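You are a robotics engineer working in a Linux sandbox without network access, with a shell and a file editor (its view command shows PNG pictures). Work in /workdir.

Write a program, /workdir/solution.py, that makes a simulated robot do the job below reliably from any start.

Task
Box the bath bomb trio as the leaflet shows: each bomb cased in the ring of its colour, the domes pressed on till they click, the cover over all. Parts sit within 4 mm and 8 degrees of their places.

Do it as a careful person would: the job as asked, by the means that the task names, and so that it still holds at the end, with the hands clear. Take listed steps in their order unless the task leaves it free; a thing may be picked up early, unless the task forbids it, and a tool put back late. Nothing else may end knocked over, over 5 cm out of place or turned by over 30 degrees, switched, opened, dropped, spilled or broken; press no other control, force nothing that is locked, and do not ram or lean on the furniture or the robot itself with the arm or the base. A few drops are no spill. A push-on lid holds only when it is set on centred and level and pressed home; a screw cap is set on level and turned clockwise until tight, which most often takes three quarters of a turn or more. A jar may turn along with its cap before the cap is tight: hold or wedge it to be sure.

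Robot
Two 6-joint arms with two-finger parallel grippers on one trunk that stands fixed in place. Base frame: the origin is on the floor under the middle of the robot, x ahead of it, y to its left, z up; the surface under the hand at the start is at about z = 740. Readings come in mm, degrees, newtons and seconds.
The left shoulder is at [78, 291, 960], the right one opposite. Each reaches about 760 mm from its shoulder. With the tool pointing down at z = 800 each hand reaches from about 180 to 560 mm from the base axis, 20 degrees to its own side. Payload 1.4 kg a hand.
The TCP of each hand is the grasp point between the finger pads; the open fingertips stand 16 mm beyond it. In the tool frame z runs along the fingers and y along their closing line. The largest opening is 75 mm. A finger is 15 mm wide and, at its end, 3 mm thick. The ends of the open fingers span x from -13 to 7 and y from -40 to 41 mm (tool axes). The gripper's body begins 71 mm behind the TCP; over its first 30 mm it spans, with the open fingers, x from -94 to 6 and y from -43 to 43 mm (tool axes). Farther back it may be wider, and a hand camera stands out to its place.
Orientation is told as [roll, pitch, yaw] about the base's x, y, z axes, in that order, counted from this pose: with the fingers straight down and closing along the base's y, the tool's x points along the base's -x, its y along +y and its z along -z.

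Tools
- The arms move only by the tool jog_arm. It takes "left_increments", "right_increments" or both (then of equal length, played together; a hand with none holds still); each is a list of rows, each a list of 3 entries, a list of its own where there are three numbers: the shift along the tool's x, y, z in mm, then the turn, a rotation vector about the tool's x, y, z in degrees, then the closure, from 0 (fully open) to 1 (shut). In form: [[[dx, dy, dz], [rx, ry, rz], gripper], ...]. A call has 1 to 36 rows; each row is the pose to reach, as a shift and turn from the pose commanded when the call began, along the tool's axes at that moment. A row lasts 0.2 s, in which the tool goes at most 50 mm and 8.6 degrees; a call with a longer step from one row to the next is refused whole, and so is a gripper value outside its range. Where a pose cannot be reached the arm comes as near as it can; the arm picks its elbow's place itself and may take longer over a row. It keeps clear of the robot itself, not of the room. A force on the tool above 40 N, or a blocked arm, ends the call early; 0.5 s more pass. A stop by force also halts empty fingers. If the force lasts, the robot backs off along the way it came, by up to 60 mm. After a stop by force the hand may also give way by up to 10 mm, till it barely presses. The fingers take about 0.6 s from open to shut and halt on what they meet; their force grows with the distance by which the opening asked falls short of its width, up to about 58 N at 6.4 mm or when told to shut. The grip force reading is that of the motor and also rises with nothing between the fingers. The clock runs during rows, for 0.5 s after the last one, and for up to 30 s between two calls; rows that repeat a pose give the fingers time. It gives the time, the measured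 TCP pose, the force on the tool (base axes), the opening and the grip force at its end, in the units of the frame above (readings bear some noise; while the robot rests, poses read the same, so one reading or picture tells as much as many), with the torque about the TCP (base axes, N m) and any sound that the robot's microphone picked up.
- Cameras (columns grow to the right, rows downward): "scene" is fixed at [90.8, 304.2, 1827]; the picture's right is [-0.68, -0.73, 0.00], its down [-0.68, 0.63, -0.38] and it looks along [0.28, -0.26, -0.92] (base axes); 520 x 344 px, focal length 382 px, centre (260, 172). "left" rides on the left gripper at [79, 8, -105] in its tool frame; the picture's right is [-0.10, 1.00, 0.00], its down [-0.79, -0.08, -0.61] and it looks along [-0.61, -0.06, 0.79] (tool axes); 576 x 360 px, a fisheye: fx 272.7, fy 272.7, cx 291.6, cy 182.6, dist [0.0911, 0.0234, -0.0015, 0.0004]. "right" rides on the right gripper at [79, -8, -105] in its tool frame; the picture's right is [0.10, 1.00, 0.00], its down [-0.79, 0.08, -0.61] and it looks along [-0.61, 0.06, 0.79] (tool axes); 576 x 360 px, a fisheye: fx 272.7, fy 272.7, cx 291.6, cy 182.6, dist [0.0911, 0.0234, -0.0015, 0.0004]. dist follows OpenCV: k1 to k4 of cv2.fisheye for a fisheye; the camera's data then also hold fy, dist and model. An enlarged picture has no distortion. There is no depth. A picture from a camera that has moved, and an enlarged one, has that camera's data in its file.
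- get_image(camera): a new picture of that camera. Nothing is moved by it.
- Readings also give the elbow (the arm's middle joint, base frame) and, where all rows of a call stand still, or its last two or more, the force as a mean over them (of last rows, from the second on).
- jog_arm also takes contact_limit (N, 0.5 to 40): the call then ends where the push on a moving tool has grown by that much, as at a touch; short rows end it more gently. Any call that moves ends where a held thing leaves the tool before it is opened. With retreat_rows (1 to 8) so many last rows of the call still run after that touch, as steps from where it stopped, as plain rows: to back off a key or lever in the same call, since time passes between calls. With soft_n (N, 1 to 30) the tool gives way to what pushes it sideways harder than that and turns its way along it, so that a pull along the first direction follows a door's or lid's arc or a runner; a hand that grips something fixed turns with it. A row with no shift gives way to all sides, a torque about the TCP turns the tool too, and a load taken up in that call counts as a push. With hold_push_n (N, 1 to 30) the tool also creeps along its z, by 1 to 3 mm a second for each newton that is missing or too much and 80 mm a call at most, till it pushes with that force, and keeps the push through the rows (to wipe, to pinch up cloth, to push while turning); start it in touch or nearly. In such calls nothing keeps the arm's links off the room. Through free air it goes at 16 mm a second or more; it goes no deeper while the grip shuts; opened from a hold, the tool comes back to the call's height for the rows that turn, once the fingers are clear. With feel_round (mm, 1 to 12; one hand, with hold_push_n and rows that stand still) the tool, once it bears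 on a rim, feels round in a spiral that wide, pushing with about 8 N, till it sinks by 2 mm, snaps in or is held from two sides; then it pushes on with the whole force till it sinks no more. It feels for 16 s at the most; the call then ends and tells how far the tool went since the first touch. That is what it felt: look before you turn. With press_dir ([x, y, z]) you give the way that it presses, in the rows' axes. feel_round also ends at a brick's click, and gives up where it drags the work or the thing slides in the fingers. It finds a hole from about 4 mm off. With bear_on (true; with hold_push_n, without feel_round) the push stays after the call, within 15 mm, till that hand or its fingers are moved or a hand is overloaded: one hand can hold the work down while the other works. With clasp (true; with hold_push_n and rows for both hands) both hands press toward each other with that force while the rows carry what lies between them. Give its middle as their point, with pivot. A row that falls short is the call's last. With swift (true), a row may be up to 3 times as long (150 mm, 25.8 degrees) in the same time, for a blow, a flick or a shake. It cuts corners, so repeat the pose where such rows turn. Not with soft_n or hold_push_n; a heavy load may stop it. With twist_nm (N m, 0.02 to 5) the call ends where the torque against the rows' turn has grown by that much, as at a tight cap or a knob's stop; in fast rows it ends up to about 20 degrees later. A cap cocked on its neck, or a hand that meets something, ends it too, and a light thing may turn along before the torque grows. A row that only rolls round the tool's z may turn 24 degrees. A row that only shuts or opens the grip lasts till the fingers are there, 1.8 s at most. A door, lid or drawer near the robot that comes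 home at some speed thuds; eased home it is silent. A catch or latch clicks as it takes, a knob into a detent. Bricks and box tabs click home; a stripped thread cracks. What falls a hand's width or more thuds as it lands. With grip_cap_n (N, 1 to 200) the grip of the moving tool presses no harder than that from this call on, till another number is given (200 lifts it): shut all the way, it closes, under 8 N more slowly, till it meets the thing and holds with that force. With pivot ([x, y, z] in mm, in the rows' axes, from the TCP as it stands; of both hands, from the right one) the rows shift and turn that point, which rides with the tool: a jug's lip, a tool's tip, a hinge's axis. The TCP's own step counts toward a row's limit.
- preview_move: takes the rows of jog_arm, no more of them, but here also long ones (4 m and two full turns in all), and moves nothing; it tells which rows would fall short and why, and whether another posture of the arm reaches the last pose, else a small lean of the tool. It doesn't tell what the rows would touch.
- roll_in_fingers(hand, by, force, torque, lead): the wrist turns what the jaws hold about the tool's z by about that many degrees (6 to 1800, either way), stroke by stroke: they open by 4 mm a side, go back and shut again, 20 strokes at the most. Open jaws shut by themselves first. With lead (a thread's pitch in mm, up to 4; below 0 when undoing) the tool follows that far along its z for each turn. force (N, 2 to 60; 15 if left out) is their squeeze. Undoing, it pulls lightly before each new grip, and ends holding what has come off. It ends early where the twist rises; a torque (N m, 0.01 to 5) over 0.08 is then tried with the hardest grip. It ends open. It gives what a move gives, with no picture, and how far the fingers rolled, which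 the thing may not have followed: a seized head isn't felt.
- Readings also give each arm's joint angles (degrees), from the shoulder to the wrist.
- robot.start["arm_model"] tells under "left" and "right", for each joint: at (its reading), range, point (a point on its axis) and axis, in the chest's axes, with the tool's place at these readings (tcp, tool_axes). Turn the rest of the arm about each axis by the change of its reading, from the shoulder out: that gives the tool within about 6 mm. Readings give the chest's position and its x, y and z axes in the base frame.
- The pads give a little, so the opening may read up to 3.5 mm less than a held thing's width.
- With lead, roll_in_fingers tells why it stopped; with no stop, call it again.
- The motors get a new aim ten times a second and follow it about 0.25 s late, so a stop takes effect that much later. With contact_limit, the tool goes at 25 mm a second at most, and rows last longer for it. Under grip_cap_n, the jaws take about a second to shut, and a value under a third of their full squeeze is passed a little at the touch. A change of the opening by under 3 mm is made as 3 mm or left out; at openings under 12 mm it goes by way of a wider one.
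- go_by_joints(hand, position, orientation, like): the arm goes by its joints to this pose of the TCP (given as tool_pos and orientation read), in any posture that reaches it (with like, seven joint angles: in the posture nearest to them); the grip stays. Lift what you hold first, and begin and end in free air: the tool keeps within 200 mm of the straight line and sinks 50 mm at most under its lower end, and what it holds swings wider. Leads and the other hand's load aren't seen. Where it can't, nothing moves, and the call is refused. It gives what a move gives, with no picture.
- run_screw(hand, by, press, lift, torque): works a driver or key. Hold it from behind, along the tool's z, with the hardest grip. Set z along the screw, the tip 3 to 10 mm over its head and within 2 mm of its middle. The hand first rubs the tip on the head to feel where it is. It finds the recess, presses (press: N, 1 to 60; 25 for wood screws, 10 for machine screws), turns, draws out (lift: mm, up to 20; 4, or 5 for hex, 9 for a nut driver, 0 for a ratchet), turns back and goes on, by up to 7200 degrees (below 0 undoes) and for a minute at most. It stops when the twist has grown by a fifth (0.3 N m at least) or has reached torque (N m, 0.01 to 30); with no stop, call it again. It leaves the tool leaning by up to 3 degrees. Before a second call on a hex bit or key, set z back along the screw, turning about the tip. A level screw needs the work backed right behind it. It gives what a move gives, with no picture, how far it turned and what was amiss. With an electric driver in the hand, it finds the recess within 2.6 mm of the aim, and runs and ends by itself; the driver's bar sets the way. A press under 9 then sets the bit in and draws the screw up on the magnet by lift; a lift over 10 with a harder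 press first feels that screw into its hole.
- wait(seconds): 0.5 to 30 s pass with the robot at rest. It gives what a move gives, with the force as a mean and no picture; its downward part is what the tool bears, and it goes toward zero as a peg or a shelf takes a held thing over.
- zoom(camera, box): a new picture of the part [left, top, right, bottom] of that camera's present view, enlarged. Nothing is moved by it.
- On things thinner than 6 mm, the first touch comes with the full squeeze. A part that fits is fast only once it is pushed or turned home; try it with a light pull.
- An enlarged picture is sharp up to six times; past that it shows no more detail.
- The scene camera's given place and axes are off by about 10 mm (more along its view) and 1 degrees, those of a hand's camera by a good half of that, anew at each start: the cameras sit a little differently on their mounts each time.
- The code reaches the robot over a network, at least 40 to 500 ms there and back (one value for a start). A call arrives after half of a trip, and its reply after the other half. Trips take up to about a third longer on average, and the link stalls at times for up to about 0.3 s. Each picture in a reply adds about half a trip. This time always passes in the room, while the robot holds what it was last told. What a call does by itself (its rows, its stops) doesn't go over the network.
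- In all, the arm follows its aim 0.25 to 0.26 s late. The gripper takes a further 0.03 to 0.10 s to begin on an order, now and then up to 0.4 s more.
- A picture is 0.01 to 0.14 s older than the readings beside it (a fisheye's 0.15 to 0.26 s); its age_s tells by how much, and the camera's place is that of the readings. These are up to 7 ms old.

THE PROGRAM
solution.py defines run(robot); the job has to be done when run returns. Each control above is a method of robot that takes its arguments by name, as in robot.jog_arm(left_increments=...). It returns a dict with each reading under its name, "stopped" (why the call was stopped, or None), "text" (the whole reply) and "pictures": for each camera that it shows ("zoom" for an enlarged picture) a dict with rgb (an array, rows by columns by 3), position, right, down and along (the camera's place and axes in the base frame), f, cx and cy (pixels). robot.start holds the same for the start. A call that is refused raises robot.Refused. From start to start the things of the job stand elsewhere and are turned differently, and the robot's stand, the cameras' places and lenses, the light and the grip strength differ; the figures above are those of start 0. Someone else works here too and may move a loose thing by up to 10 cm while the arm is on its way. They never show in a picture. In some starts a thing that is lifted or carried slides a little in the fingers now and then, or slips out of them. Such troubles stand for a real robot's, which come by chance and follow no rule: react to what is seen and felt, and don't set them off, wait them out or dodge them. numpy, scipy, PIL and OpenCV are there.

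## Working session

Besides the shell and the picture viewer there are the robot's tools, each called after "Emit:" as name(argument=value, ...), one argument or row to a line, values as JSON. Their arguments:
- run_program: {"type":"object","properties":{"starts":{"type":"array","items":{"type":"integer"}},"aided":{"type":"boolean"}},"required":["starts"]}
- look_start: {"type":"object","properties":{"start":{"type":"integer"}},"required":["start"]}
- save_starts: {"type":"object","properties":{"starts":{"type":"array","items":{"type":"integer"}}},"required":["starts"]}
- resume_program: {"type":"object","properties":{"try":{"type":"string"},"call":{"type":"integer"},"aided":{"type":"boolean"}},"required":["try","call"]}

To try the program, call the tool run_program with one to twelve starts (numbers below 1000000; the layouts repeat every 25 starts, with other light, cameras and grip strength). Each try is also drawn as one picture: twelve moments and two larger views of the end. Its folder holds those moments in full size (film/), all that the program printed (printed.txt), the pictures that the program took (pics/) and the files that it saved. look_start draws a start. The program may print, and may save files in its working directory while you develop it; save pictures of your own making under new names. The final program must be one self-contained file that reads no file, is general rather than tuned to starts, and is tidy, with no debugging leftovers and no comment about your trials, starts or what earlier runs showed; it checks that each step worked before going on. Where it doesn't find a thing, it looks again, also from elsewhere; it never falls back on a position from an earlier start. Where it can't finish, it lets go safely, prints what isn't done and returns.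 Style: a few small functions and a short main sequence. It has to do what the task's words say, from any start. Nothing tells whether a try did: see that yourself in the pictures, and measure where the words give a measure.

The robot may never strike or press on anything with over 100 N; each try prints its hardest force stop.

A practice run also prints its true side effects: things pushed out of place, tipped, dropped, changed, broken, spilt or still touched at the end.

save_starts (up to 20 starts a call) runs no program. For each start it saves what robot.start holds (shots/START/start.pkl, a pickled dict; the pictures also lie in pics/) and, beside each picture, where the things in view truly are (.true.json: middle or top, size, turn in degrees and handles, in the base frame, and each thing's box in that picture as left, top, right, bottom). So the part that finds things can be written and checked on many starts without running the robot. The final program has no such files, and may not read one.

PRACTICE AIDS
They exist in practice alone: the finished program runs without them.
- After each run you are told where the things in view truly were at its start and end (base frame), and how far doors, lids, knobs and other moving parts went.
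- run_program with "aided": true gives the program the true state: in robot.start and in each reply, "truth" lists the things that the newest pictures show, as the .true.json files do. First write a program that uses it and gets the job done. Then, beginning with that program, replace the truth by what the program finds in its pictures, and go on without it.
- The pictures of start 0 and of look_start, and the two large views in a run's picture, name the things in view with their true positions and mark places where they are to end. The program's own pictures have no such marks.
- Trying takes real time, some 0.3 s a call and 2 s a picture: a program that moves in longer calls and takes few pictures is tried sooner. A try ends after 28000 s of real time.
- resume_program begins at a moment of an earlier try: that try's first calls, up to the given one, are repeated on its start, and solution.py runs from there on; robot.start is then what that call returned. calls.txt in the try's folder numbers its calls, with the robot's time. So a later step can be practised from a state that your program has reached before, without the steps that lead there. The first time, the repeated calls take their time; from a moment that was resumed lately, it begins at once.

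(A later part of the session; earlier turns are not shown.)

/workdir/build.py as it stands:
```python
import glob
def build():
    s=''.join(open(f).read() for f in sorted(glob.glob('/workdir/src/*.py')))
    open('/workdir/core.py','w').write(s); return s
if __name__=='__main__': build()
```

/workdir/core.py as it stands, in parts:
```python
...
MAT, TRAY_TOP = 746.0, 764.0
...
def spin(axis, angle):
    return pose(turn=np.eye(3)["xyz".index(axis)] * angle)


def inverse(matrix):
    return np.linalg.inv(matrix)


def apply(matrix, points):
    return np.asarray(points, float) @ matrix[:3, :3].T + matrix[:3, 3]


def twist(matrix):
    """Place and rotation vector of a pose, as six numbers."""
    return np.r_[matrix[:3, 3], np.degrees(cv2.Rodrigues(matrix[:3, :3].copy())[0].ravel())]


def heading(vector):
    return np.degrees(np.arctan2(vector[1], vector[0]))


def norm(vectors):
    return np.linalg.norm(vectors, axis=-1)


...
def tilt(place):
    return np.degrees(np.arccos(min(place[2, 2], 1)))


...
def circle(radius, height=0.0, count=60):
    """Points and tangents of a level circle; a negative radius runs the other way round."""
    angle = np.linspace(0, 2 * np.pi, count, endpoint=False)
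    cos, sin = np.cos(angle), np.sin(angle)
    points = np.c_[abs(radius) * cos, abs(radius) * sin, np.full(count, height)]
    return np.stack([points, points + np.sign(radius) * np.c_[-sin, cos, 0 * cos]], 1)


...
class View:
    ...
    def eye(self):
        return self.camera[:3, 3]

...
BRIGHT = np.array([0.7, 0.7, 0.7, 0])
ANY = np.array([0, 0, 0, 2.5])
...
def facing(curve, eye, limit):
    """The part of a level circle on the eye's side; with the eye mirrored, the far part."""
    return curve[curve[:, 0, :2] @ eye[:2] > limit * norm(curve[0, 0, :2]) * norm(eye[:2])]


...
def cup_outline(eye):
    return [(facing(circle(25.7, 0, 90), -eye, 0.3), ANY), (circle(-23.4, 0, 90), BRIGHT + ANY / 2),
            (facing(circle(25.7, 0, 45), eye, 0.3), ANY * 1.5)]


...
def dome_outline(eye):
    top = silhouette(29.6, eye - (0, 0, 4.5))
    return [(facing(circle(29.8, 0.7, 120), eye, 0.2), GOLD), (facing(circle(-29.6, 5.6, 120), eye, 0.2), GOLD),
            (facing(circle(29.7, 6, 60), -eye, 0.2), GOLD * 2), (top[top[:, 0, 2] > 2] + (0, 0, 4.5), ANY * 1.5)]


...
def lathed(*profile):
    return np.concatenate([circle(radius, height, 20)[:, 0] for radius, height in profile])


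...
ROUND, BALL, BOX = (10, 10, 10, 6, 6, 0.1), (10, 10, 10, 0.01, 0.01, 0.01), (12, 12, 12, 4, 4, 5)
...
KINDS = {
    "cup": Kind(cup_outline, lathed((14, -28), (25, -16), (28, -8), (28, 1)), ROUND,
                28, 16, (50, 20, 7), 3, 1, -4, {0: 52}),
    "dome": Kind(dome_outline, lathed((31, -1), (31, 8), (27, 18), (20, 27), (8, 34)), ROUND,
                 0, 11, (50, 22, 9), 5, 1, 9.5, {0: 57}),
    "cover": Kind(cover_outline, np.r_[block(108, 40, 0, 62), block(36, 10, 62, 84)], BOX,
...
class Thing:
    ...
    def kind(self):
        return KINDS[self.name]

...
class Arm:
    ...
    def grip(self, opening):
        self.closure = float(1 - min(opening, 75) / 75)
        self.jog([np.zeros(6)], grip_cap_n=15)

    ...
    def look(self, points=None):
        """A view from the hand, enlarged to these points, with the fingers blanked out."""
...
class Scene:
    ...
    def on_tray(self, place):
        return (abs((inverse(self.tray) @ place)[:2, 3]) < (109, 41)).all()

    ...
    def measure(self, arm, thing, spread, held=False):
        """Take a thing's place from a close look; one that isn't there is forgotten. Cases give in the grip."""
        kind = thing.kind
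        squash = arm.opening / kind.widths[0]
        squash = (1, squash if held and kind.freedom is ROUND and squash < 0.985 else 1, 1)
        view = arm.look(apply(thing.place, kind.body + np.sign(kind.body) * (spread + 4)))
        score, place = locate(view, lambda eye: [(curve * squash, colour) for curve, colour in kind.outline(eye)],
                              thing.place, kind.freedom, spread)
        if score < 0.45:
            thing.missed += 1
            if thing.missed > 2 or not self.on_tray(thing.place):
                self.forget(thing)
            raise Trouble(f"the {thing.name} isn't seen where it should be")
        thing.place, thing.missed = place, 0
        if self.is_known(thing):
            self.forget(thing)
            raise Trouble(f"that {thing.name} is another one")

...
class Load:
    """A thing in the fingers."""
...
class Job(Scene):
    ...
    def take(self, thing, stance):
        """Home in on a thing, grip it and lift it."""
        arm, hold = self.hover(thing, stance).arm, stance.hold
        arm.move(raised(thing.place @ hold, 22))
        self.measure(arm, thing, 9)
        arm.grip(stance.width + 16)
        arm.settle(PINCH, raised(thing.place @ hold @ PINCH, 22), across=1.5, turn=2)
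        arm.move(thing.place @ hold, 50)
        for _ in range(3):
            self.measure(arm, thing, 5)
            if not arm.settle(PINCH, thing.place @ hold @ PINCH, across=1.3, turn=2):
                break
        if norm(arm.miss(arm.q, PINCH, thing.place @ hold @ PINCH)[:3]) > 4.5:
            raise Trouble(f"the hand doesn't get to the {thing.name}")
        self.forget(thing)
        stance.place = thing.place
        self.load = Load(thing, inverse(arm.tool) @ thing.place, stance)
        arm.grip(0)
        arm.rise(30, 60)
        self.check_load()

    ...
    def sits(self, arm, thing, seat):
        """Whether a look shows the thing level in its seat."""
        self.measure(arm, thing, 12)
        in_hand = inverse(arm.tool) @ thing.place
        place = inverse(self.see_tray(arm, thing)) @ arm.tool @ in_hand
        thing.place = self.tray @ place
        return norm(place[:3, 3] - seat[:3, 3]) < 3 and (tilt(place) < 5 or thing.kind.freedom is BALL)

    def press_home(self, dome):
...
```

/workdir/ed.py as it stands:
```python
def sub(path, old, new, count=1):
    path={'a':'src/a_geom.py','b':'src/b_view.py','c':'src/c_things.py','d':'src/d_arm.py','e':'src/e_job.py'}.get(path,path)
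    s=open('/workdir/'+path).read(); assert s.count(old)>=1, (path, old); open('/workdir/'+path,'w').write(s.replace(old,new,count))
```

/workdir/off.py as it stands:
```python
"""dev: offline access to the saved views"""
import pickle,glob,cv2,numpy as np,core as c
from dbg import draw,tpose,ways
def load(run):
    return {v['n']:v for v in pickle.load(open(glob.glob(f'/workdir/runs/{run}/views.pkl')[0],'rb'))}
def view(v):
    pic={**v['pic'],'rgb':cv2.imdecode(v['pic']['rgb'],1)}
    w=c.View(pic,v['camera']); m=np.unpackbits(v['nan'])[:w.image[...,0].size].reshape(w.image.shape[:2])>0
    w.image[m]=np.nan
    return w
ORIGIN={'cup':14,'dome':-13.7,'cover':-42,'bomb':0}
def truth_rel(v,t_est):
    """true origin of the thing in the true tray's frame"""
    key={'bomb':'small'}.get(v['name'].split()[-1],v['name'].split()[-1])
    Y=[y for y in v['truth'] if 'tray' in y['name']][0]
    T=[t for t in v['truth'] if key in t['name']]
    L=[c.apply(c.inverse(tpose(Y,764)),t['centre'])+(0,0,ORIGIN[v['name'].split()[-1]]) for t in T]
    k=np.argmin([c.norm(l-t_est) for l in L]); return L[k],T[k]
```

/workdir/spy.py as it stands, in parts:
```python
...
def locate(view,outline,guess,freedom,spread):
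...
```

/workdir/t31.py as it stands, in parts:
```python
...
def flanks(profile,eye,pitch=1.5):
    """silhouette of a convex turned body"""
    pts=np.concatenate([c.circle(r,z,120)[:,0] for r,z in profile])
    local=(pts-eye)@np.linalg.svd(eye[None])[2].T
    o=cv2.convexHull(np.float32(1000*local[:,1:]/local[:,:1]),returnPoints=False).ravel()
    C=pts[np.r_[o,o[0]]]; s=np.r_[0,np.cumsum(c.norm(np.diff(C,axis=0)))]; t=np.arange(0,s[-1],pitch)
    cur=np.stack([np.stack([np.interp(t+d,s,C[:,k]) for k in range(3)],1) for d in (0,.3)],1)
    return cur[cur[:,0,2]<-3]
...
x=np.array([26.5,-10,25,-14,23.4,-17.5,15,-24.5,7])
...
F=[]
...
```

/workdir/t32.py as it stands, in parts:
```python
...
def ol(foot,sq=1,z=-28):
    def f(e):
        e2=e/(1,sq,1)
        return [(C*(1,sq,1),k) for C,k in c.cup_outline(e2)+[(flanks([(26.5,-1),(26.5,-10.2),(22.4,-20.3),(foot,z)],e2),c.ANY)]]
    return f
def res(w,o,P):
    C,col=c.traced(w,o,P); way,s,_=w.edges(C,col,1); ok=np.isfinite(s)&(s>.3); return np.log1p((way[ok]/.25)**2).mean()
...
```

```bash
cd /workdir && cat > t33.py <<'E'
from t32 import *
V=load('029_start18')
for n in (50,51,75,53,78):
    v=V[n]; w=view(v); o=''; sq=.962 if v['held'] else 1
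    for foot in (13.5,14,14.5,15,15.5,16,17):
        g,P=c.fit(w,ol(foot,sq),v['P'],c.ROUND,(4,2.5,1.5,1,1)); o+=' %.1f:%.2f %.2f'%(foot,g,res(w,ol(foot,sq),P))
    print(n,o)
def od(sq): return lambda e:[(C*(1,sq,1),k) for C,k in c.dome_outline(e/(1,sq,1))]
for run in ('029_start24','028_start5','029_start12','028_start0','029_start20','028_start21'):
    V=load(run); last=0
    for n,v in V.items():
        if v['name']=='dome' and v['held'] and (not V[n-1]['held'] and V[n-1]['name']=='dome' or abs(v['open']-last)>.8):
            w=view(v); e=c.apply(c.inverse(v['P']),w.eye); el=np.degrees(np.arctan2(e[2],c.norm(e[:2]))); R=[]; last=v['open']
            for sq in np.arange(.88,1.03,.01):
                g,P=c.fit(w,od(sq),v['guess'],c.ROUND,(4,2.5,1.5,1,1)); R.append((res(w,od(sq),P),sq,g,c.twist(c.inverse(v['guess'])@P)))
            r,sq,g,d=min(R,key=lambda x:x[0])
            print(run,n,'el%d op%.1f (%.3f) best %.2f res %.2f g%.2f'%(el,v['open'],v['open']/57,sq,r,g),d[:5].round(1),'old',c.twist(c.inverse(v['guess'])@v['P'])[:5].round(1),'%.2f'%v['g'],'' if V[n-1]['name']=='dome' and not V[n-1]['held'] else 'later')
E
python3 t33.py
```

```text
50  13.5:0.81 0.60 14.0:0.80 0.51 14.5:0.78 0.54 15.0:0.74 0.67 15.5:0.66 0.79 16.0:0.65 0.89 17.0:0.66 0.76
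51  13.5:0.78 0.61 14.0:0.78 0.52 14.5:0.78 0.57 15.0:0.74 0.70 15.5:0.67 0.81 16.0:0.66 0.88 17.0:0.67 0.75
75  13.5:0.79 0.61 14.0:0.79 0.51 14.5:0.77 0.57 15.0:0.72 0.70 15.5:0.66 0.81 16.0:0.66 0.89 17.0:0.65 0.75
53  13.5:0.78 0.61 14.0:0.75 0.57 14.5:0.74 0.65 15.0:0.67 0.82 15.5:0.62 0.90 16.0:0.63 0.93 17.0:0.63 0.79
78  13.5:0.82 0.66 14.0:0.85 0.56 14.5:0.87 0.55 15.0:0.85 0.64 15.5:0.81 0.70 16.0:0.80 0.73 17.0:0.78 0.75
029_start24 212 el43 op55.8 (0.979) best 0.94 res 0.30 g0.90 [-1.6 -0.1  1.5 -0.2  0.7] old [ 2.3  0.3 -2.  -0.3 -1.1] 0.90 
029_start24 216 el42 op58.1 (1.019) best 1.02 res 0.43 g0.79 [-0.2 -0.   0.2  0.1  0.1] old [-2.1 -0.2  2.   0.1  1. ] 0.80 later
029_start24 235 el18 op55.1 (0.967) best 0.92 res 0.39 g0.72 [-4.3 -1.1  1.6  0.6  0.4] old [ 1.7 -0.7 -0.3  0.8 -0.3] 0.76 
029_start24 240 el38 op55.1 (0.967) best 0.93 res 0.19 g0.94 [-2.4 -0.3  2.   0.1  0.9] old [ 1.2 -0.1 -0.8 -0.1 -0.4] 0.90 
029_start24 244 el37 op57.1 (1.002) best 0.97 res 0.30 g0.87 [-3.9 -0.2  2.9  0.4  1.5] old [-1.3 -0.2  1.  -0.1  0.4] 0.83 later
029_start24 259 el28 op55.8 (0.979) best 0.93 res 0.21 g0.88 [-2.4  0.9  2.   1.3  0.7] old [ 2.4  1.  -0.3  0.7 -0.4] 0.80 
029_start24 261 el28 op54.7 (0.960) best 0.93 res 0.28 g0.79 [-4.  -0.4  0.  -0.   1.1] old [-0.7 -0.2 -1.7 -0.2  0.3] 0.74 later
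029_start24 263 el30 op57.5 (1.009) best 0.97 res 0.29 g0.88 [-4.2 -0.2  2.2  0.4 -0.5] old [-1.5 -0.3  0.9 -0.  -1.4] 0.83 later
028_start5 166 el33 op55.6 (0.975) best 0.93 res 0.21 g0.95 [-2.3  0.7  1.9  0.5  0.6] old [ 2.5  1.2 -1.1  0.3 -0.7] 0.88 
028_start5 170 el33 op58.0 (1.018) best 0.98 res 0.18 g0.95 [-5.  -0.4  3.3  0.2  1.5] old [-2.7 -0.2  1.7  0.1  0.8] 0.87 later
028_start5 184 el39 op55.1 (0.967) best 0.92 res 0.25 g0.93 [-2.8 -0.5  2.2  0.4  0.9] old [ 2.4 -0.  -1.8  0.2 -1.1] 0.88 
028_start5 188 el38 op58.0 (1.018) best 0.98 res 0.23 g0.88 [-1.3 -0.8  0.8 -0.4  0.7] old [ 0.6 -0.5 -0.6 -0.3 -0. ] 0.83 later
028_start5 203 el38 op55.4 (0.972) best 0.93 res 0.21 g0.95 [-2.4 -0.8  2.1  0.5  0.9] old [ 2.2 -0.3 -1.3  0.4 -0.7] 0.86 
028_start5 207 el37 op57.7 (1.012) best 0.98 res 0.25 g0.92 [-4.  -0.3  3.1  0.2  1.5] old [-1.9 -0.1  1.5  0.1  0.7] 0.89 later
029_start12 154 el39 op55.0 (0.965) best 0.93 res 0.19 g0.92 [-2.3  0.5  2.   0.1  1. ] old [ 1.3  0.2 -0.9  0.2 -0.4] 0.91 
029_start12 158 el38 op57.6 (1.011) best 0.99 res 0.33 g0.86 [-2.8  0.1  2.3 -0.3  1.2] old [-1.8  0.   1.6 -0.3  0.8] 0.80 later
029_start12 176 el23 op55.7 (0.977) best 0.93 res 0.28 g0.87 [-3.  -0.   1.3  0.1  0.4] old [ 1.2  0.4 -0.2  0.4 -0.2] 0.77 
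029_start12 180 el23 op58.1 (1.019) best 0.95 res 0.34 g0.77 [-5.3  0.   1.2  0.3  2.6] old [-1.1  0.3  0.4  0.5  0.3] 0.80 later
029_start12 194 el33 op55.2 (0.968) best 0.92 res 0.17 g0.95 [-3.1 -1.2  1.8  0.2  0.7] old [ 2.5 -0.9 -1.6  0.1 -0.7] 0.87 
029_start12 198 el32 op58.1 (1.019) best 0.97 res 0.19 g0.93 [-4.7  0.2  2.7  1.2  1.8] old [-2.3  0.5  1.2  1.3  1.1] 0.87 later
028_start0 137 el43 op54.5 (0.956) best 0.94 res 0.29 g0.88 [-1.  -0.1  0.9  0.3  0.6] old [ 0.5  0.1 -0.5  0.2 -0.2] 0.90 
028_start0 141 el42 op56.8 (0.996) best 0.99 res 0.38 g0.81 [-1.1 -0.1  1.   0.   0.5] old [-0.4 -0.1  0.3 -0.   0.2] 0.79 later
028_start0 156 el43 op55.6 (0.975) best 0.94 res 0.27 g0.91 [-1.5 -0.4  1.6  0.2  0.7] old [ 2.2 -0.  -1.8  0.1 -1.1] 0.90 
028_start0 160 el42 op58.0 (1.018) best 0.99 res 0.28 g0.88 [-2.5 -0.2  2.3  0.3  1.2] old [-1.4 -0.   1.2  0.3  0.7] 0.82 later
028_start0 174 el43 op55.2 (0.968) best 0.94 res 0.22 g0.93 [-0.9  0.2  1.  -0.2  0.4] old [ 1.7  0.4 -1.4 -0.3 -0.8] 0.90 
028_start0 178 el42 op58.0 (1.018) best 0.98 res 0.28 g0.92 [-3.6 -0.4  3.4  0.2  1.8] old [-1.7 -0.2  1.6  0.1  0.9] 0.90 later
029_start20 141 el40 op55.0 (0.965) best 0.94 res 0.17 g0.87 [-1.7  0.5  1.1 -0.3  0.8] old [ 0.4  0.  -0.6 -0.4 -0.3] 0.80 
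029_start20 145 el40 op57.0 (1.000) best 1.00 res 0.38 g0.84 [-1.4  0.   1.3 -0.1  0.7] old [-1.4  0.   1.3 -0.1  0.7] 0.84 later
029_start20 159 el43 op55.4 (0.972) best 0.97 res 0.37 g0.66 [ 1.3  0.3 -0.7 -0.1 -0.9] old [ 1.4  0.3 -0.9 -0.1 -1. ] 0.65 
029_start20 163 el42 op58.0 (1.018) best 0.98 res 0.39 g0.72 [-2.8 -0.3  2.8  0.4  1.7] old [-1.8 -0.   1.8  0.2  1.2] 0.72 later
029_start20 177 el38 op55.2 (0.968) best 0.92 res 0.26 g0.69 [-2.2  0.2  1.4  0.2  1.7] old [ 0.1 -0.6  0.1 -1.6  0. ] 0.63 
029_start20 186 el45 op53.4 (0.937) best 0.95 res 0.32 g0.55 [-3.5 -0.   0.9 -1.3 -0.4] old [-3.7  0.3  1.  -0.7 -0.3] 0.52 
029_start20 188 el49 op52.0 (0.912) best 0.94 res 0.64 g0.45 [ 0.1  0.2 -2.6 -0.6 -2.9] old [-2.   0.  -0.9 -0.9 -3. ] 0.42 later
029_start20 195 el47 op52.9 (0.928) best 0.96 res 0.41 g0.50 [-0.7 -0.2  1.2 -1.4 -0.1] old [-1.9  0.2  2.4 -0.5  0.7] 0.50 
028_start21 144 el43 op55.4 (0.972) best 0.94 res 0.23 g0.93 [-1.2 -0.   1.   0.   0.5] old [ 2.1  0.1 -2.  -0.  -1. ] 0.86 
028_start21 148 el42 op58.2 (1.021) best 1.00 res 0.40 g0.80 [-2.  -0.1  1.9  0.   1. ] old [-2.  -0.1  1.9  0.   1. ] 0.80 later
028_start21 165 el44 op54.8 (0.961) best 0.93 res 0.25 g0.90 [-1.7  1.   1.6  0.3  0.9] old [ 1.6  1.1 -1.5  0.2 -0.9] 0.90 
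028_start21 169 el43 op57.5 (1.009) best 1.00 res 0.30 g0.84 [-1.3 -0.1  1.2 -0.1  0.7] old [-1.3 -0.1  1.2 -0.1  0.7] 0.84 later
028_start21 185 el43 op55.6 (0.975) best 0.94 res 0.22 g0.80 [-1.5 -0.4  1.5  0.2  0.7] old [ 1.9 -0.3 -1.6  0.3 -0.9] 0.75 
028_start21 189 el42 op58.0 (1.018) best 0.98 res 0.28 g0.94 [-3.9 -0.2  3.8 -0.2  1.7] old [-2.2 -0.1  2.2 -0.3  0.8] 0.89 later
```

```bash
cd /workdir && cat > t34.py <<'E'
from t32 import *
def ol2(sq,low):
    def f(e):
        e2=e/(1,sq,1); F=flanks([(26.5,-1),(26.5,-10.2),(22.4,-20.3),(14.2,-28)],e2)
        return [(C*(1,sq,1),k) for C,k in c.cup_outline(e2)+([(F[F[:,0,2]>low],c.ANY)] if low<0 else [])]
    return f
E={}
for run in ('029_start18','029_start24','028_start5','029_start12','028_start0','029_start20','028_start22','028_start21'):
    V=load(run)
    for n,v in V.items():
        if v['name']=='cup' and v['who']=='measure' and n+1 in V and V[n+1]['name']=='tray' and V[n+1]['g']>.9 and c.norm(V[n+1]['tool'][:3,3]-v['tool'][:3,3])<8:
            w=view(v); T=v['tool']@c.inverse(V[n+1]['tool'])@V[n+1]['P']; sq=.962 if v['held'] else 1
            e=c.apply(c.inverse(T),w.eye)-(c.inverse(T)@v['P'])[:3,3]; el=np.degrees(np.arctan2(e[2],c.norm(e[:2]))); R=c.spin('z',-c.heading(-e))[:3,:3]
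            for k,(g,P) in enumerate([(v['g'],v['P'])]+[c.locate(w,ol2(sq,low),v['guess'],c.ROUND,v['spread']) for low in (0,-15,-30)]):
                rel=c.apply(c.inverse(T)@P,(0,0,-14))+(0,0,14); tr,t=truth_rel(v,rel)
                E.setdefault((bool(v['held']),el<26,k),[]).append([g,*(R@(rel-tr)),c.tilt(c.inverse(T)@P)-t['tilt']])
for key in sorted(E):
    a=np.array(E[key]); print('held %s grazing %s model %d n%d'%(*key,len(a)),'score',np.percentile(a[:,0],(0,10,50)),'mean',a[:,1:].mean(0),'std',a[:,1:].std(0),'max',abs(a[:,1:]).max(0))
E
time python3 t34.py
```

```text
held False grazing False model 0 n24 score [0.79 0.87 0.93] mean [-0.14 -0.07  0.15  0.14] std [0.32 0.57 0.08 0.14] max [0.74 1.04 0.36 0.57]
held False grazing False model 1 n24 score [0.79 0.87 0.93] mean [-0.14 -0.07  0.15  0.14] std [0.32 0.57 0.08 0.14] max [0.74 1.04 0.36 0.57]
held False grazing False model 2 n24 score [0.82 0.89 0.94] mean [-0.17 -0.07  0.16  0.14] std [0.35 0.57 0.13 0.11] max [0.85 1.04 0.43 0.47]
held False grazing False model 3 n24 score [0.77 0.82 0.88] mean [-0.15 -0.07  0.15  0.15] std [0.37 0.57 0.14 0.12] max [0.86 1.05 0.39 0.52]
held True grazing False model 0 n85 score [0.55 0.63 0.83] mean [-0.48 -0.    0.38 -0.12] std [1.78 0.45 0.97 1.26] max [6.17 1.49 3.36 5.28]
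held True grazing False model 1 n85 score [0.54 0.66 0.83] mean [-0.06 -0.02  0.1   0.01] std [1.84 0.43 1.02 1.13] max [8.17 1.44 4.16 5.39]
held True grazing False model 2 n85 score [0.65 0.75 0.85] mean [0.19 0.01 0.01 0.08] std [0.84 0.39 0.59 0.38] max [5.43 1.2  4.09 0.91]
held True grazing False model 3 n85 score [0.61 0.78 0.88] mean [ 0.18 -0.02  0.01  0.09] std [0.83 0.37 0.47 0.39] max [5.92 0.98 2.82 1.29]
held True grazing True model 0 n45 score [0.55 0.61 0.66] mean [-2.15  0.19  0.79  0.29] std [2.9  1.05 1.09 1.02] max [10.22  3.5   4.02  3.15]
held True grazing True model 1 n45 score [0.55 0.61 0.66] mean [-0.6   0.29  0.26  0.31] std [2.57 0.89 0.95 0.89] max [8.59 3.42 3.33 3.13]
held True grazing True model 2 n45 score [0.59 0.63 0.68] mean [-0.57  0.26  0.23  0.24] std [2.44 0.81 0.87 0.75] max [10.17  3.28  3.37  3.06]
held True grazing True model 3 n45 score [0.56 0.67 0.75] mean [ 0.13  0.04 -0.02  0.05] std [0.45 0.39 0.3  0.32] max [1.34 0.95 0.74 0.63]
real	0m41.715s
user	0m41.448s
sys	0m0.488s
```

```bash
cd /workdir && python3 - <<'E'
from ed import sub
sub('c','''def cup_outline(eye):
    return [(facing(circle(25.7, 0, 90), -eye, 0.3), ANY), (circle(-23.4, 0, 90), BRIGHT + ANY / 2),
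            (facing(circle(25.7, 0, 45), eye, 0.3), ANY * 1.5)]
''','''def lathed(*profile, count=20):
    return np.concatenate([circle(radius, height, count)[:, 0] for radius, height in profile])


def contour(points, eye):
    """Points and tangents of the edge of a convex body, as an eye sees it."""
    local = (points - eye) @ np.linalg.svd(eye[None])[2].T
    order = cv2.convexHull(np.float32(1000 * local[:, 1:] / local[:, :1]), returnPoints=False).ravel()
    corners = points[np.r_[order, order[0]]]
    way = np.r_[0, norm(np.diff(corners, axis=0)).cumsum()]
    steps = np.arange(0, way[-1], 1.5)[:, None] + (0, 0.3)
    return np.stack([np.interp(steps, way, axis) for axis in corners.T], -1)


BOWL = lathed((26.5, -1), (26.5, -10.2), (22.4, -20.3), (14.2, -28), count=120)


def cup_outline(eye):
    flanks = contour(BOWL, eye)
    return [(facing(circle(25.7, 0, 90), -eye, 0.3), ANY), (circle(-23.4, 0, 90), BRIGHT + ANY / 2),
            (facing(circle(25.7, 0, 45), eye, 0.3), ANY * 1.5), (flanks[flanks[:, 0, 2] < -3], ANY)]
''')
sub('c','''def lathed(*profile):
    return np.concatenate([circle(radius, height, 20)[:, 0] for radius, height in profile])


''','')
sub('c','''    widths: dict        # the opening that it fills, by the turn of the grip
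''','''    widths: dict        # the opening that it fills, by the turn of the grip
    squash: float = 1   # the share of its width that is left where the grip dents it
''')
sub('c','28, 16, (50, 20, 7), 3, 1, -4, {0: 52}),','28, 16, (50, 20, 7), 3, 1, -4, {0: 52}, 0.962),')
sub('c','0, 11, (50, 22, 9), 5, 1, 9.5, {0: 57}),','0, 11, (50, 22, 9), 5, 1, 9.5, {0: 57}, 0.952),')
sub('e','''        squash = arm.opening / kind.widths[0]
        squash = (1, squash if held and kind.freedom is ROUND and squash < 0.985 else 1, 1)
''','''        squash = (1, kind.squash if held and arm.opening < kind.widths[0] - 0.6 else 1, 1)
''')
E
python3 build.py; cat > t35.py <<'E'
"""errors of refitted parts against the truth, where a tray read follows"""
from off import *
import sys
np.set_printoptions(suppress=True,linewidth=220,precision=2)
E={}
for run in sys.argv[2:]:
  for d in sorted(glob.glob(f'runs/{run}*')):
    V=load(d[5:])
    for n,v in V.items():
        if sys.argv[1] in v['name'] and v['who']=='measure' and n+1 in V and V[n+1]['name']=='tray' and V[n+1]['g']>.9 and c.norm(V[n+1]['tool'][:3,3]-v['tool'][:3,3])<8 and v['truth']:
            w=view(v); T=v['tool']@c.inverse(V[n+1]['tool'])@V[n+1]['P']; K=c.KINDS[v['name']]; sq=(1,K.squash if v['held'] and v['open']<K.widths[0]-.6 else 1,1)
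            e=c.apply(c.inverse(T),w.eye)-(c.inverse(T)@v['P'])[:3,3]; el=np.degrees(np.arctan2(e[2],c.norm(e[:2]))); R=c.spin('z',-c.heading(-e))[:3,:3]
            g,P=c.locate(w,lambda e:[(C*sq,k) for C,k in K.outline(e)],v['guess'],K.freedom,v['spread'])
            o=ORIGIN[v['name'].split()[-1]]; rel=c.apply(c.inverse(T)@P,(0,0,-o))+(0,0,o); tr,t=truth_rel(v,rel); err=R@(rel-tr)
            E.setdefault((bool(v['held']),bool(el<26)),[]).append([g,*err])
            if c.norm(err)>2 or g<.55: print('  ',d[5:],n,v['name'],'held' if v['held'] else '','el%d op%.1f g%.2f'%(el,v['open'],g),err,'h%.0f'%(tr[2]-K.seat),'guess off %.1f'%c.norm(c.apply(c.inverse(T),v['guess'][:3,3])-tr))
for key in sorted(E):
    a=np.array(E[key]); print('held %s grazing %s n%d'%(*key,len(a)),'score',np.percentile(a[:,0],(0,10,50)),'mean',a[:,1:].mean(0),'std',a[:,1:].std(0),'max',abs(a[:,1:]).max(0))
E
(python3 t35.py cup 028 029 > o1.txt & python3 t35.py bomb 028 029 > o2.txt;  python3 t35.py dome 028 029 > o3.txt; wait); cat o1.txt o2.txt o3.txt
```

```text
   029_start12 78 cup held el29 op49.3 g0.61 [-5.   -0.99  2.1 ] h4 guess off 2.9
held False grazing False n27 score [0.77 0.83 0.9 ] mean [-0.17 -0.06  0.14] std [0.38 0.57 0.14] max [0.86 1.05 0.39]
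held True grazing False n94 score [0.61 0.79 0.88] mean [ 0.18 -0.03  0.03] std [0.72 0.38 0.41] max [5.   0.99 2.1 ]
held True grazing True n49 score [0.56 0.67 0.76] mean [ 0.11 -0.01 -0.02] std [0.45 0.43 0.3 ] max [1.34 1.05 0.74]
   028_start5 124 orange bomb held el25 op43.9 g0.58 [ 6.64  0.38 -1.83] h10 guess off 0.4
   029_start20 122 purple bomb  el51 op75.0 g0.47 [ 0.65 -0.38 -0.66] h2 guess off 8.4
   029_start24 170 orange bomb  el53 op74.8 g0.56 [-1.27 -0.42  2.  ] h0 guess off 11.5
   029_start24 201 green bomb held el27 op43.9 g0.57 [ 6.45  0.38 -2.93] h11 guess off 0.9
held False grazing False n24 score [0.47 0.57 0.63] mean [-0.42 -0.15  0.84] std [0.75 0.53 0.57] max [1.41 1.61 2.  ]
held True grazing False n73 score [0.57 0.86 1.  ] mean [ 0.15 -0.03 -0.25] std [0.87 0.47 0.46] max [6.45 1.17 2.93]
held True grazing True n9 score [0.57 0.58 1.  ] mean [ 0.78 -0.06 -0.38] std [2.11 0.47 0.62] max [6.64 0.87 1.83]
   028_start0 139 dome held el43 op54.5 g0.75 [-0.65 -0.59 -2.24] h52 guess off 2.9
   028_start0 141 dome held el42 op56.8 g0.79 [-0.59 -0.12 -1.94] h23 guess off 2.3
   028_start0 143 dome held el42 op56.8 g0.84 [-0.6   0.14 -2.17] h9 guess off 2.3
   028_start0 145 dome held el42 op56.8 g0.84 [-0.77 -0.59 -1.94] h9 guess off 2.1
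   028_start0 147 dome  el52 op74.9 g0.66 [-0.1  -0.3  -2.34] h2 guess off 2.2
   028_start0 150 dome  el56 op74.9 g0.60 [-0.09 -0.16 -2.15] h1 guess off 1.6
   028_start0 158 dome held el43 op55.6 g0.80 [-0.12  0.32 -2.42] h56 guess off 5.2
   028_start0 160 dome held el42 op58.0 g0.82 [-0.32  0.38 -2.65] h27 guess off 4.0
   028_start0 162 dome held el42 op58.0 g0.79 [-0.12 -0.24 -2.2 ] h11 guess off 2.2
   028_start0 166 dome  el52 op72.9 g0.80 [ 0.29 -0.46 -2.42] h2 guess off 2.1
   028_start0 169 dome  el56 op74.9 g0.80 [-0.16  0.07 -2.6 ] h1 guess off 1.3
   028_start0 176 dome held el43 op55.2 g0.85 [ 0.4   0.54 -1.89] h53 guess off 4.0
   028_start0 178 dome held el43 op58.0 g0.90 [ 0.67  0.21 -2.29] h27 guess off 4.4
   028_start0 180 dome held el42 op58.0 g0.78 [ 0.14  0.46 -2.31] h11 guess off 2.6
   028_start0 182 dome held el42 op58.0 g0.77 [ 0.57  0.36 -2.01] h11 guess off 2.0
   028_start0 184 dome held el42 op58.0 g0.78 [ 0.6  -0.28 -2.01] h11 guess off 2.1
   028_start0 189 dome  el57 op74.8 g0.82 [ 0.24  0.32 -2.11] h1 guess off 1.3
   028_start12 143 dome held el39 op55.0 g0.79 [ 0.4  -0.47 -2.04] h51 guess off 3.5
   028_start12 153 dome  el49 op72.6 g0.68 [ 0.14 -1.13 -2.26] h2 guess off 2.1
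   028_start12 156 dome  el53 op75.0 g0.61 [-0.63 -1.35 -1.44] h1 guess off 1.9
   028_start12 166 dome held el23 op58.1 g0.81 [-0.95  0.34 -2.06] h23 guess off 2.5
   028_start12 170 dome held el22 op58.1 g0.80 [-1.2  -0.02 -2.12] h11 guess off 2.5
   028_start12 172 dome held el22 op58.1 g0.79 [-0.93  0.59 -2.11] h11 guess off 2.4
   028_start12 177 dome  el50 op75.0 g0.78 [ 0.5  -0.37 -2.19] h1 guess off 1.7
   028_start12 194 dome held el27 op58.1 g0.85 [-1.53 -0.19 -1.39] h12 guess off 2.3
   028_start12 199 dome  el45 op75.0 g0.81 [-0.32 -1.34 -2.15] h1 guess off 1.3
   028_start21 146 dome held el43 op55.4 g0.87 [ 0.78  0.18 -2.64] h55 guess off 5.3
   028_start21 148 dome held el43 op58.2 g0.80 [-0.18 -0.19 -2.48] h25 guess off 4.7
   028_start21 152 dome held el42 op58.2 g0.85 [ 0.3   0.23 -2.48] h11 guess off 2.5
   028_start21 154 dome held el42 op58.2 g0.84 [-0.31  0.72 -2.3 ] h11 guess off 2.5
   028_start21 156 dome  el52 op73.1 g0.67 [-0.42  0.03 -2.07] h2 guess off 2.0
   028_start21 167 dome held el44 op54.8 g0.86 [-0.35  0.34 -3.04] h51 guess off 4.1
   028_start21 171 dome held el43 op57.5 g0.79 [-0.05  0.2  -2.23] h9 guess off 2.1
   028_start21 173 dome held el43 op57.5 g0.82 [-0.53 -0.43 -2.87] h10 guess off 3.0
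   028_start21 175 dome held el43 op57.5 g0.83 [ 0.16 -0.24 -2.8 ] h10 guess off 2.8
   028_start21 177 dome  el52 op72.5 g0.80 [-0.13 -0.45 -2.42] h2 guess off 2.4
   028_start21 180 dome  el58 op75.0 g0.72 [-0.29 -0.32 -2.02] h1 guess off 1.5
   028_start21 187 dome held el44 op55.6 g0.81 [-0.55 -1.22 -1.61] h53 guess off 4.1
   028_start21 189 dome held el43 op58.0 g0.89 [-0.88 -0.98 -1.89] h24 guess off 4.3
   028_start21 191 dome held el43 op58.0 g0.90 [-0.51 -1.29 -1.8 ] h9 guess off 2.3
   028_start21 193 dome held el42 op58.0 g0.90 [ 0.01 -0.69 -2.41] h10 guess off 2.4
   028_start21 195 dome held el42 op58.0 g0.91 [-0.66 -1.05 -2.2 ] h10 guess off 2.5
   028_start21 197 dome  el52 op73.1 g0.85 [-0.57 -1.31 -2.19] h2 guess off 2.8
   028_start21 200 dome  el58 op75.0 g0.79 [ 1.31 -1.07 -2.91] h1 guess off 2.3
   028_start22 167 dome held el32 op57.0 g0.82 [-0.46  0.04 -2.58] h29 guess off 2.2
   028_start22 171 dome held el32 op56.9 g0.87 [-0.52  0.07 -2.32] h11 guess off 2.3
   028_start22 173 dome held el32 op56.9 g0.87 [-0.75  0.09 -2.14] h11 guess off 2.2
   028_start22 175 dome  el44 op74.9 g0.64 [-0.75 -0.08 -2.01] h2 guess off 2.4
   028_start22 178 dome  el50 op75.0 g0.66 [-1.24  0.23 -1.98] h1 guess off 2.1
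   028_start22 186 dome held el37 op55.4 g0.80 [-0.95 -0.14 -1.9 ] h53 guess off 3.8
   028_start22 188 dome held el38 op57.8 g0.82 [-1.32  0.25 -1.66] h18 guess off 3.8
   028_start22 210 dome held el42 op57.6 g0.90 [-0.56  0.4  -1.94] h27 guess off 3.0
   028_start22 212 dome held el42 op57.6 g0.80 [ 0.24  0.03 -2.17] h11 guess off 2.1
   028_start5 168 dome held el34 op55.6 g0.83 [-0.34  0.1  -2.07] h57 guess off 4.2
   028_start5 170 dome held el34 op58.0 g0.87 [ 0.65 -0.14 -2.31] h26 guess off 5.1
   028_start5 176 dome  el44 op73.1 g0.68 [ 0.64  0.15 -2.47] h2 guess off 1.8
   028_start5 179 dome  el48 op74.9 g0.66 [ 0.55 -0.25 -2.48] h1 guess off 1.6
   028_start5 190 dome held el38 op58.0 g0.80 [ 0.   -0.16 -2.13] h8 guess off 1.8
   028_start5 192 dome held el38 op58.0 g0.81 [ 0.35  0.3  -2.53] h9 guess off 2.5
   028_start5 194 dome  el48 op72.8 g0.79 [ 0.82  0.61 -2.18] h2 guess off 1.1
   028_start5 207 dome held el38 op57.7 g0.89 [ 0.09  0.28 -2.21] h25 guess off 4.1
   028_start5 209 dome held el38 op57.7 g0.80 [ 0.54  0.52 -2.67] h9 guess off 2.6
   028_start5 211 dome held el37 op57.7 g0.81 [ 0.31  0.78 -2.14] h9 guess off 2.3
   028_start5 216 dome  el53 op74.9 g0.82 [-0.76 -0.27 -1.97] h1 guess off 1.3
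   029_start12 156 dome held el39 op55.0 g0.76 [ 0.74  0.08 -2.06] h50 guess off 3.5
   029_start12 160 dome held el38 op57.6 g0.77 [-0.77 -0.36 -2.17] h11 guess off 2.3
   029_start12 164 dome held el38 op57.6 g0.81 [-0.07 -0.06 -2.34] h12 guess off 2.3
   029_start12 166 dome held el38 op57.6 g0.80 [-0.33  0.11 -2.35] h12 guess off 2.4
   029_start12 168 dome  el49 op72.6 g0.68 [-0.01 -0.52 -2.18] h2 guess off 1.9
   029_start12 178 dome held el24 op55.7 g0.80 [-0.03 -0.35 -2.19] h49 guess off 3.2
   029_start12 180 dome held el23 op58.1 g0.80 [-0.64 -0.22 -2.05] h23 guess off 2.5
   029_start12 189 dome  el50 op75.0 g0.79 [-0.66  0.29 -2.19] h1 guess off 1.2
   029_start12 196 dome held el32 op55.0 g0.80 [ 0.08 -0.24 -2.4 ] h59 guess off 4.8
   029_start12 200 dome held el32 op58.1 g0.78 [-1.21 -0.34 -1.71] h6 guess off 2.4
   029_start12 214 dome  el41 op75.0 g0.74 [-0.37  0.49 -2.47] h1 guess off 2.7
   029_start12 217 dome  el45 op74.6 g0.80 [-0.44  0.13 -2.15] h1 guess off 2.4
   029_start12 221 dome  el48 op74.6 g0.83 [-0.53  0.08 -2.09] h1 guess off 2.2
   029_start20 143 dome held el41 op55.0 g0.84 [ 0.76  1.35 -2.51] h53 guess off 3.5
   029_start20 145 dome held el40 op57.0 g0.84 [-0.84  0.98 -1.62] h24 guess off 3.1
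   029_start20 149 dome held el39 op57.0 g0.79 [-0.51  1.48 -2.  ] h9 guess off 2.5
   029_start20 161 dome held el44 op55.4 g0.49 [-0.81  0.46 -1.19] h52 guess off 4.0
   029_start20 165 dome held el42 op58.0 g0.76 [-0.17 -0.4  -2.21] h11 guess off 2.0
   029_start24 216 dome held el43 op58.1 g0.80 [ 0.56  0.79 -1.77] h25 guess off 4.6
   029_start24 218 dome held el42 op58.1 g0.77 [-0.2   0.4  -2.04] h9 guess off 2.2
   029_start24 220 dome held el41 op58.1 g0.79 [-0.49  0.8  -2.22] h10 guess off 2.5
   029_start24 222 dome held el42 op58.1 g0.80 [-0.41  0.57 -2.2 ] h10 guess off 2.3
   029_start24 224 dome held el42 op58.1 g0.77 [-0.24  0.92 -2.05] h10 guess off 2.3
   029_start24 242 dome held el38 op55.1 g0.84 [-0.15  0.38 -2.01] h55 guess off 3.2
   029_start24 246 dome held el38 op57.1 g0.80 [ 0.12  0.63 -2.05] h10 guess off 2.1
   029_start24 248 dome held el37 op57.1 g0.82 [ 0.36  0.33 -2.11] h11 guess off 2.2
   029_start24 250 dome  el48 op75.1 g0.77 [ 0.47  0.1  -2.08] h2 guess off 1.6
   029_start24 261 dome held el29 op54.7 g0.74 [ 1.05  0.79 -2.71] h49 guess off 2.9
   029_start24 265 dome held el30 op57.5 g0.88 [-0.52  0.16 -2.13] h11 guess off 2.1
   029_start24 267 dome held el29 op57.5 g0.83 [-0.45  0.75 -1.86] h12 guess off 2.1
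   029_start24 269 dome  el45 op75.1 g0.85 [ 0.13  0.2  -2.38] h2 guess off 4.1
   029_start24 279 dome  el41 op75.1 g0.77 [-0.18 -0.56 -2.16] h1 guess off 2.4
   029_start24 282 dome  el46 op74.8 g0.82 [-0.35  0.42 -2.28] h1 guess off 2.3
   029_start24 289 dome  el40 op74.8 g0.84 [-0.26  0.43 -2.26] h1 guess off 2.4
held False grazing False n49 score [0.55 0.64 0.77] mean [-0.18 -0.09 -1.98] std [0.51 0.56 0.43] max [1.36 1.35 2.91]
held True grazing False n98 score [0.49 0.77 0.82] mean [-0.27  0.09 -1.94] std [0.54 0.51 0.43] max [1.53 1.48 3.04]
held True grazing True n9 score [0.79 0.8  0.81] mean [-0.65 -0.02 -1.89] std [0.47 0.3  0.27] max [1.2  0.59 2.19]
```

```bash
cd /workdir && sed -i "s/'dome':-13.7/'dome':-15.7/" off.py && python3 - <<'E'
from ed import sub
sub('e','''        """Take a thing's place from a close look; one that isn't there is forgotten. Cases give in the grip."""
        kind = thing.kind
        squash = (1, kind.squash if held and arm.opening < kind.widths[0] - 0.6 else 1, 1)
        view = arm.look(apply(thing.place, kind.body + np.sign(kind.body) * (spread + 4)))
        score, place = locate(view, lambda eye: [(curve * squash, colour) for curve, colour in kind.outline(eye)],
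                              thing.place, kind.freedom, spread)
        if score < 0.45:
''','''        """Take a thing's place from a close look; one that isn't there is forgotten."""
        kind = thing.kind
        squash = (1, kind.squash if held and arm.opening < kind.widths[0] - 0.6 else 1, 1)
        hidden = (TRAY_TOP + 16 * (kind.freedom is BALL)) * self.on_tray(thing.place) - thing.place[2, 3]

        def outline(eye):
            return [(curve[curve[:, 0, 2] > hidden] * squash, colour) for curve, colour in kind.outline(eye)]

        view = arm.look(apply(thing.place, kind.body + np.sign(kind.body) * (spread + 4)))
        score, place = locate(view, outline, thing.place, kind.freedom, spread)
        if held and 0.25 < score < 0.63:    # too faint to tell more than the grip does
            return
        if score < 0.45:
''')
sub('e','''        self.load = Load(thing, inverse(arm.tool) @ thing.place, stance)
''','''        self.load = Load(thing, inverse(arm.tool) @ thing.place, stance)
        self.load.held[1, 3] = 0    # the fingers centre it
''')
sub('e','''        return norm(place[:3, 3] - seat[:3, 3]) < 3 and (tilt(place) < 5 or thing.kind.freedom is BALL)
''','''        off = norm(place[:3, 3] - seat[:3, 3])
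        return off < 8 if thing.kind.freedom is BALL else off < 3 and tilt(place) < 5
''')
sub('t35.py',"""g,P=c.locate(w,lambda e:[(C*sq,k) for C,k in K.outline(e)]""","""hid=764+16*(K.freedom is c.BALL)-v['guess'][2,3]; g,P=c.locate(w,lambda e:[(C[C[:,0,2]>hid]*sq,k) for C,k in K.outline(e)]""")
E
python3 build.py; (python3 t35.py cup 028 029 > o1.txt & python3 t35.py bomb 028 029 > o2.txt; wait); cat o1.txt o2.txt
```

```text
held False grazing False n27 score [0.83 0.9  0.94] mean [-0.19 -0.05  0.16] std [0.35 0.57 0.13] max [0.9  1.04 0.43]
held True grazing False n94 score [0.7  0.81 0.88] mean [ 0.22 -0.01  0.02] std [0.49 0.37 0.35] max [1.32 0.98 1.09]
held True grazing True n49 score [0.64 0.69 0.74] mean [ 0.05 -0.01  0.  ] std [0.47 0.43 0.3 ] max [1.3  1.05 0.74]
   029_start24 170 orange bomb  el53 op74.8 g0.67 [-1.23 -0.42  1.94] h0 guess off 11.5
   029_start24 176 orange bomb  el54 op74.8 g0.66 [ 3.89 -0.27 -3.32] h0 guess off 8.1
held False grazing False n24 score [0.66 0.7  0.84] mean [-0.55 -0.13  0.96] std [1.05 0.52 0.96] max [3.89 1.59 3.32]
held True grazing False n73 score [0.66 0.78 1.  ] mean [-0.12 -0.04 -0.15] std [0.52 0.46 0.35] max [1.5  1.16 1.12]
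held True grazing True n9 score [0.64 0.67 0.9 ] mean [-0.04 -0.07 -0.16] std [0.33 0.46 0.36] max [0.56 0.88 0.63]
```

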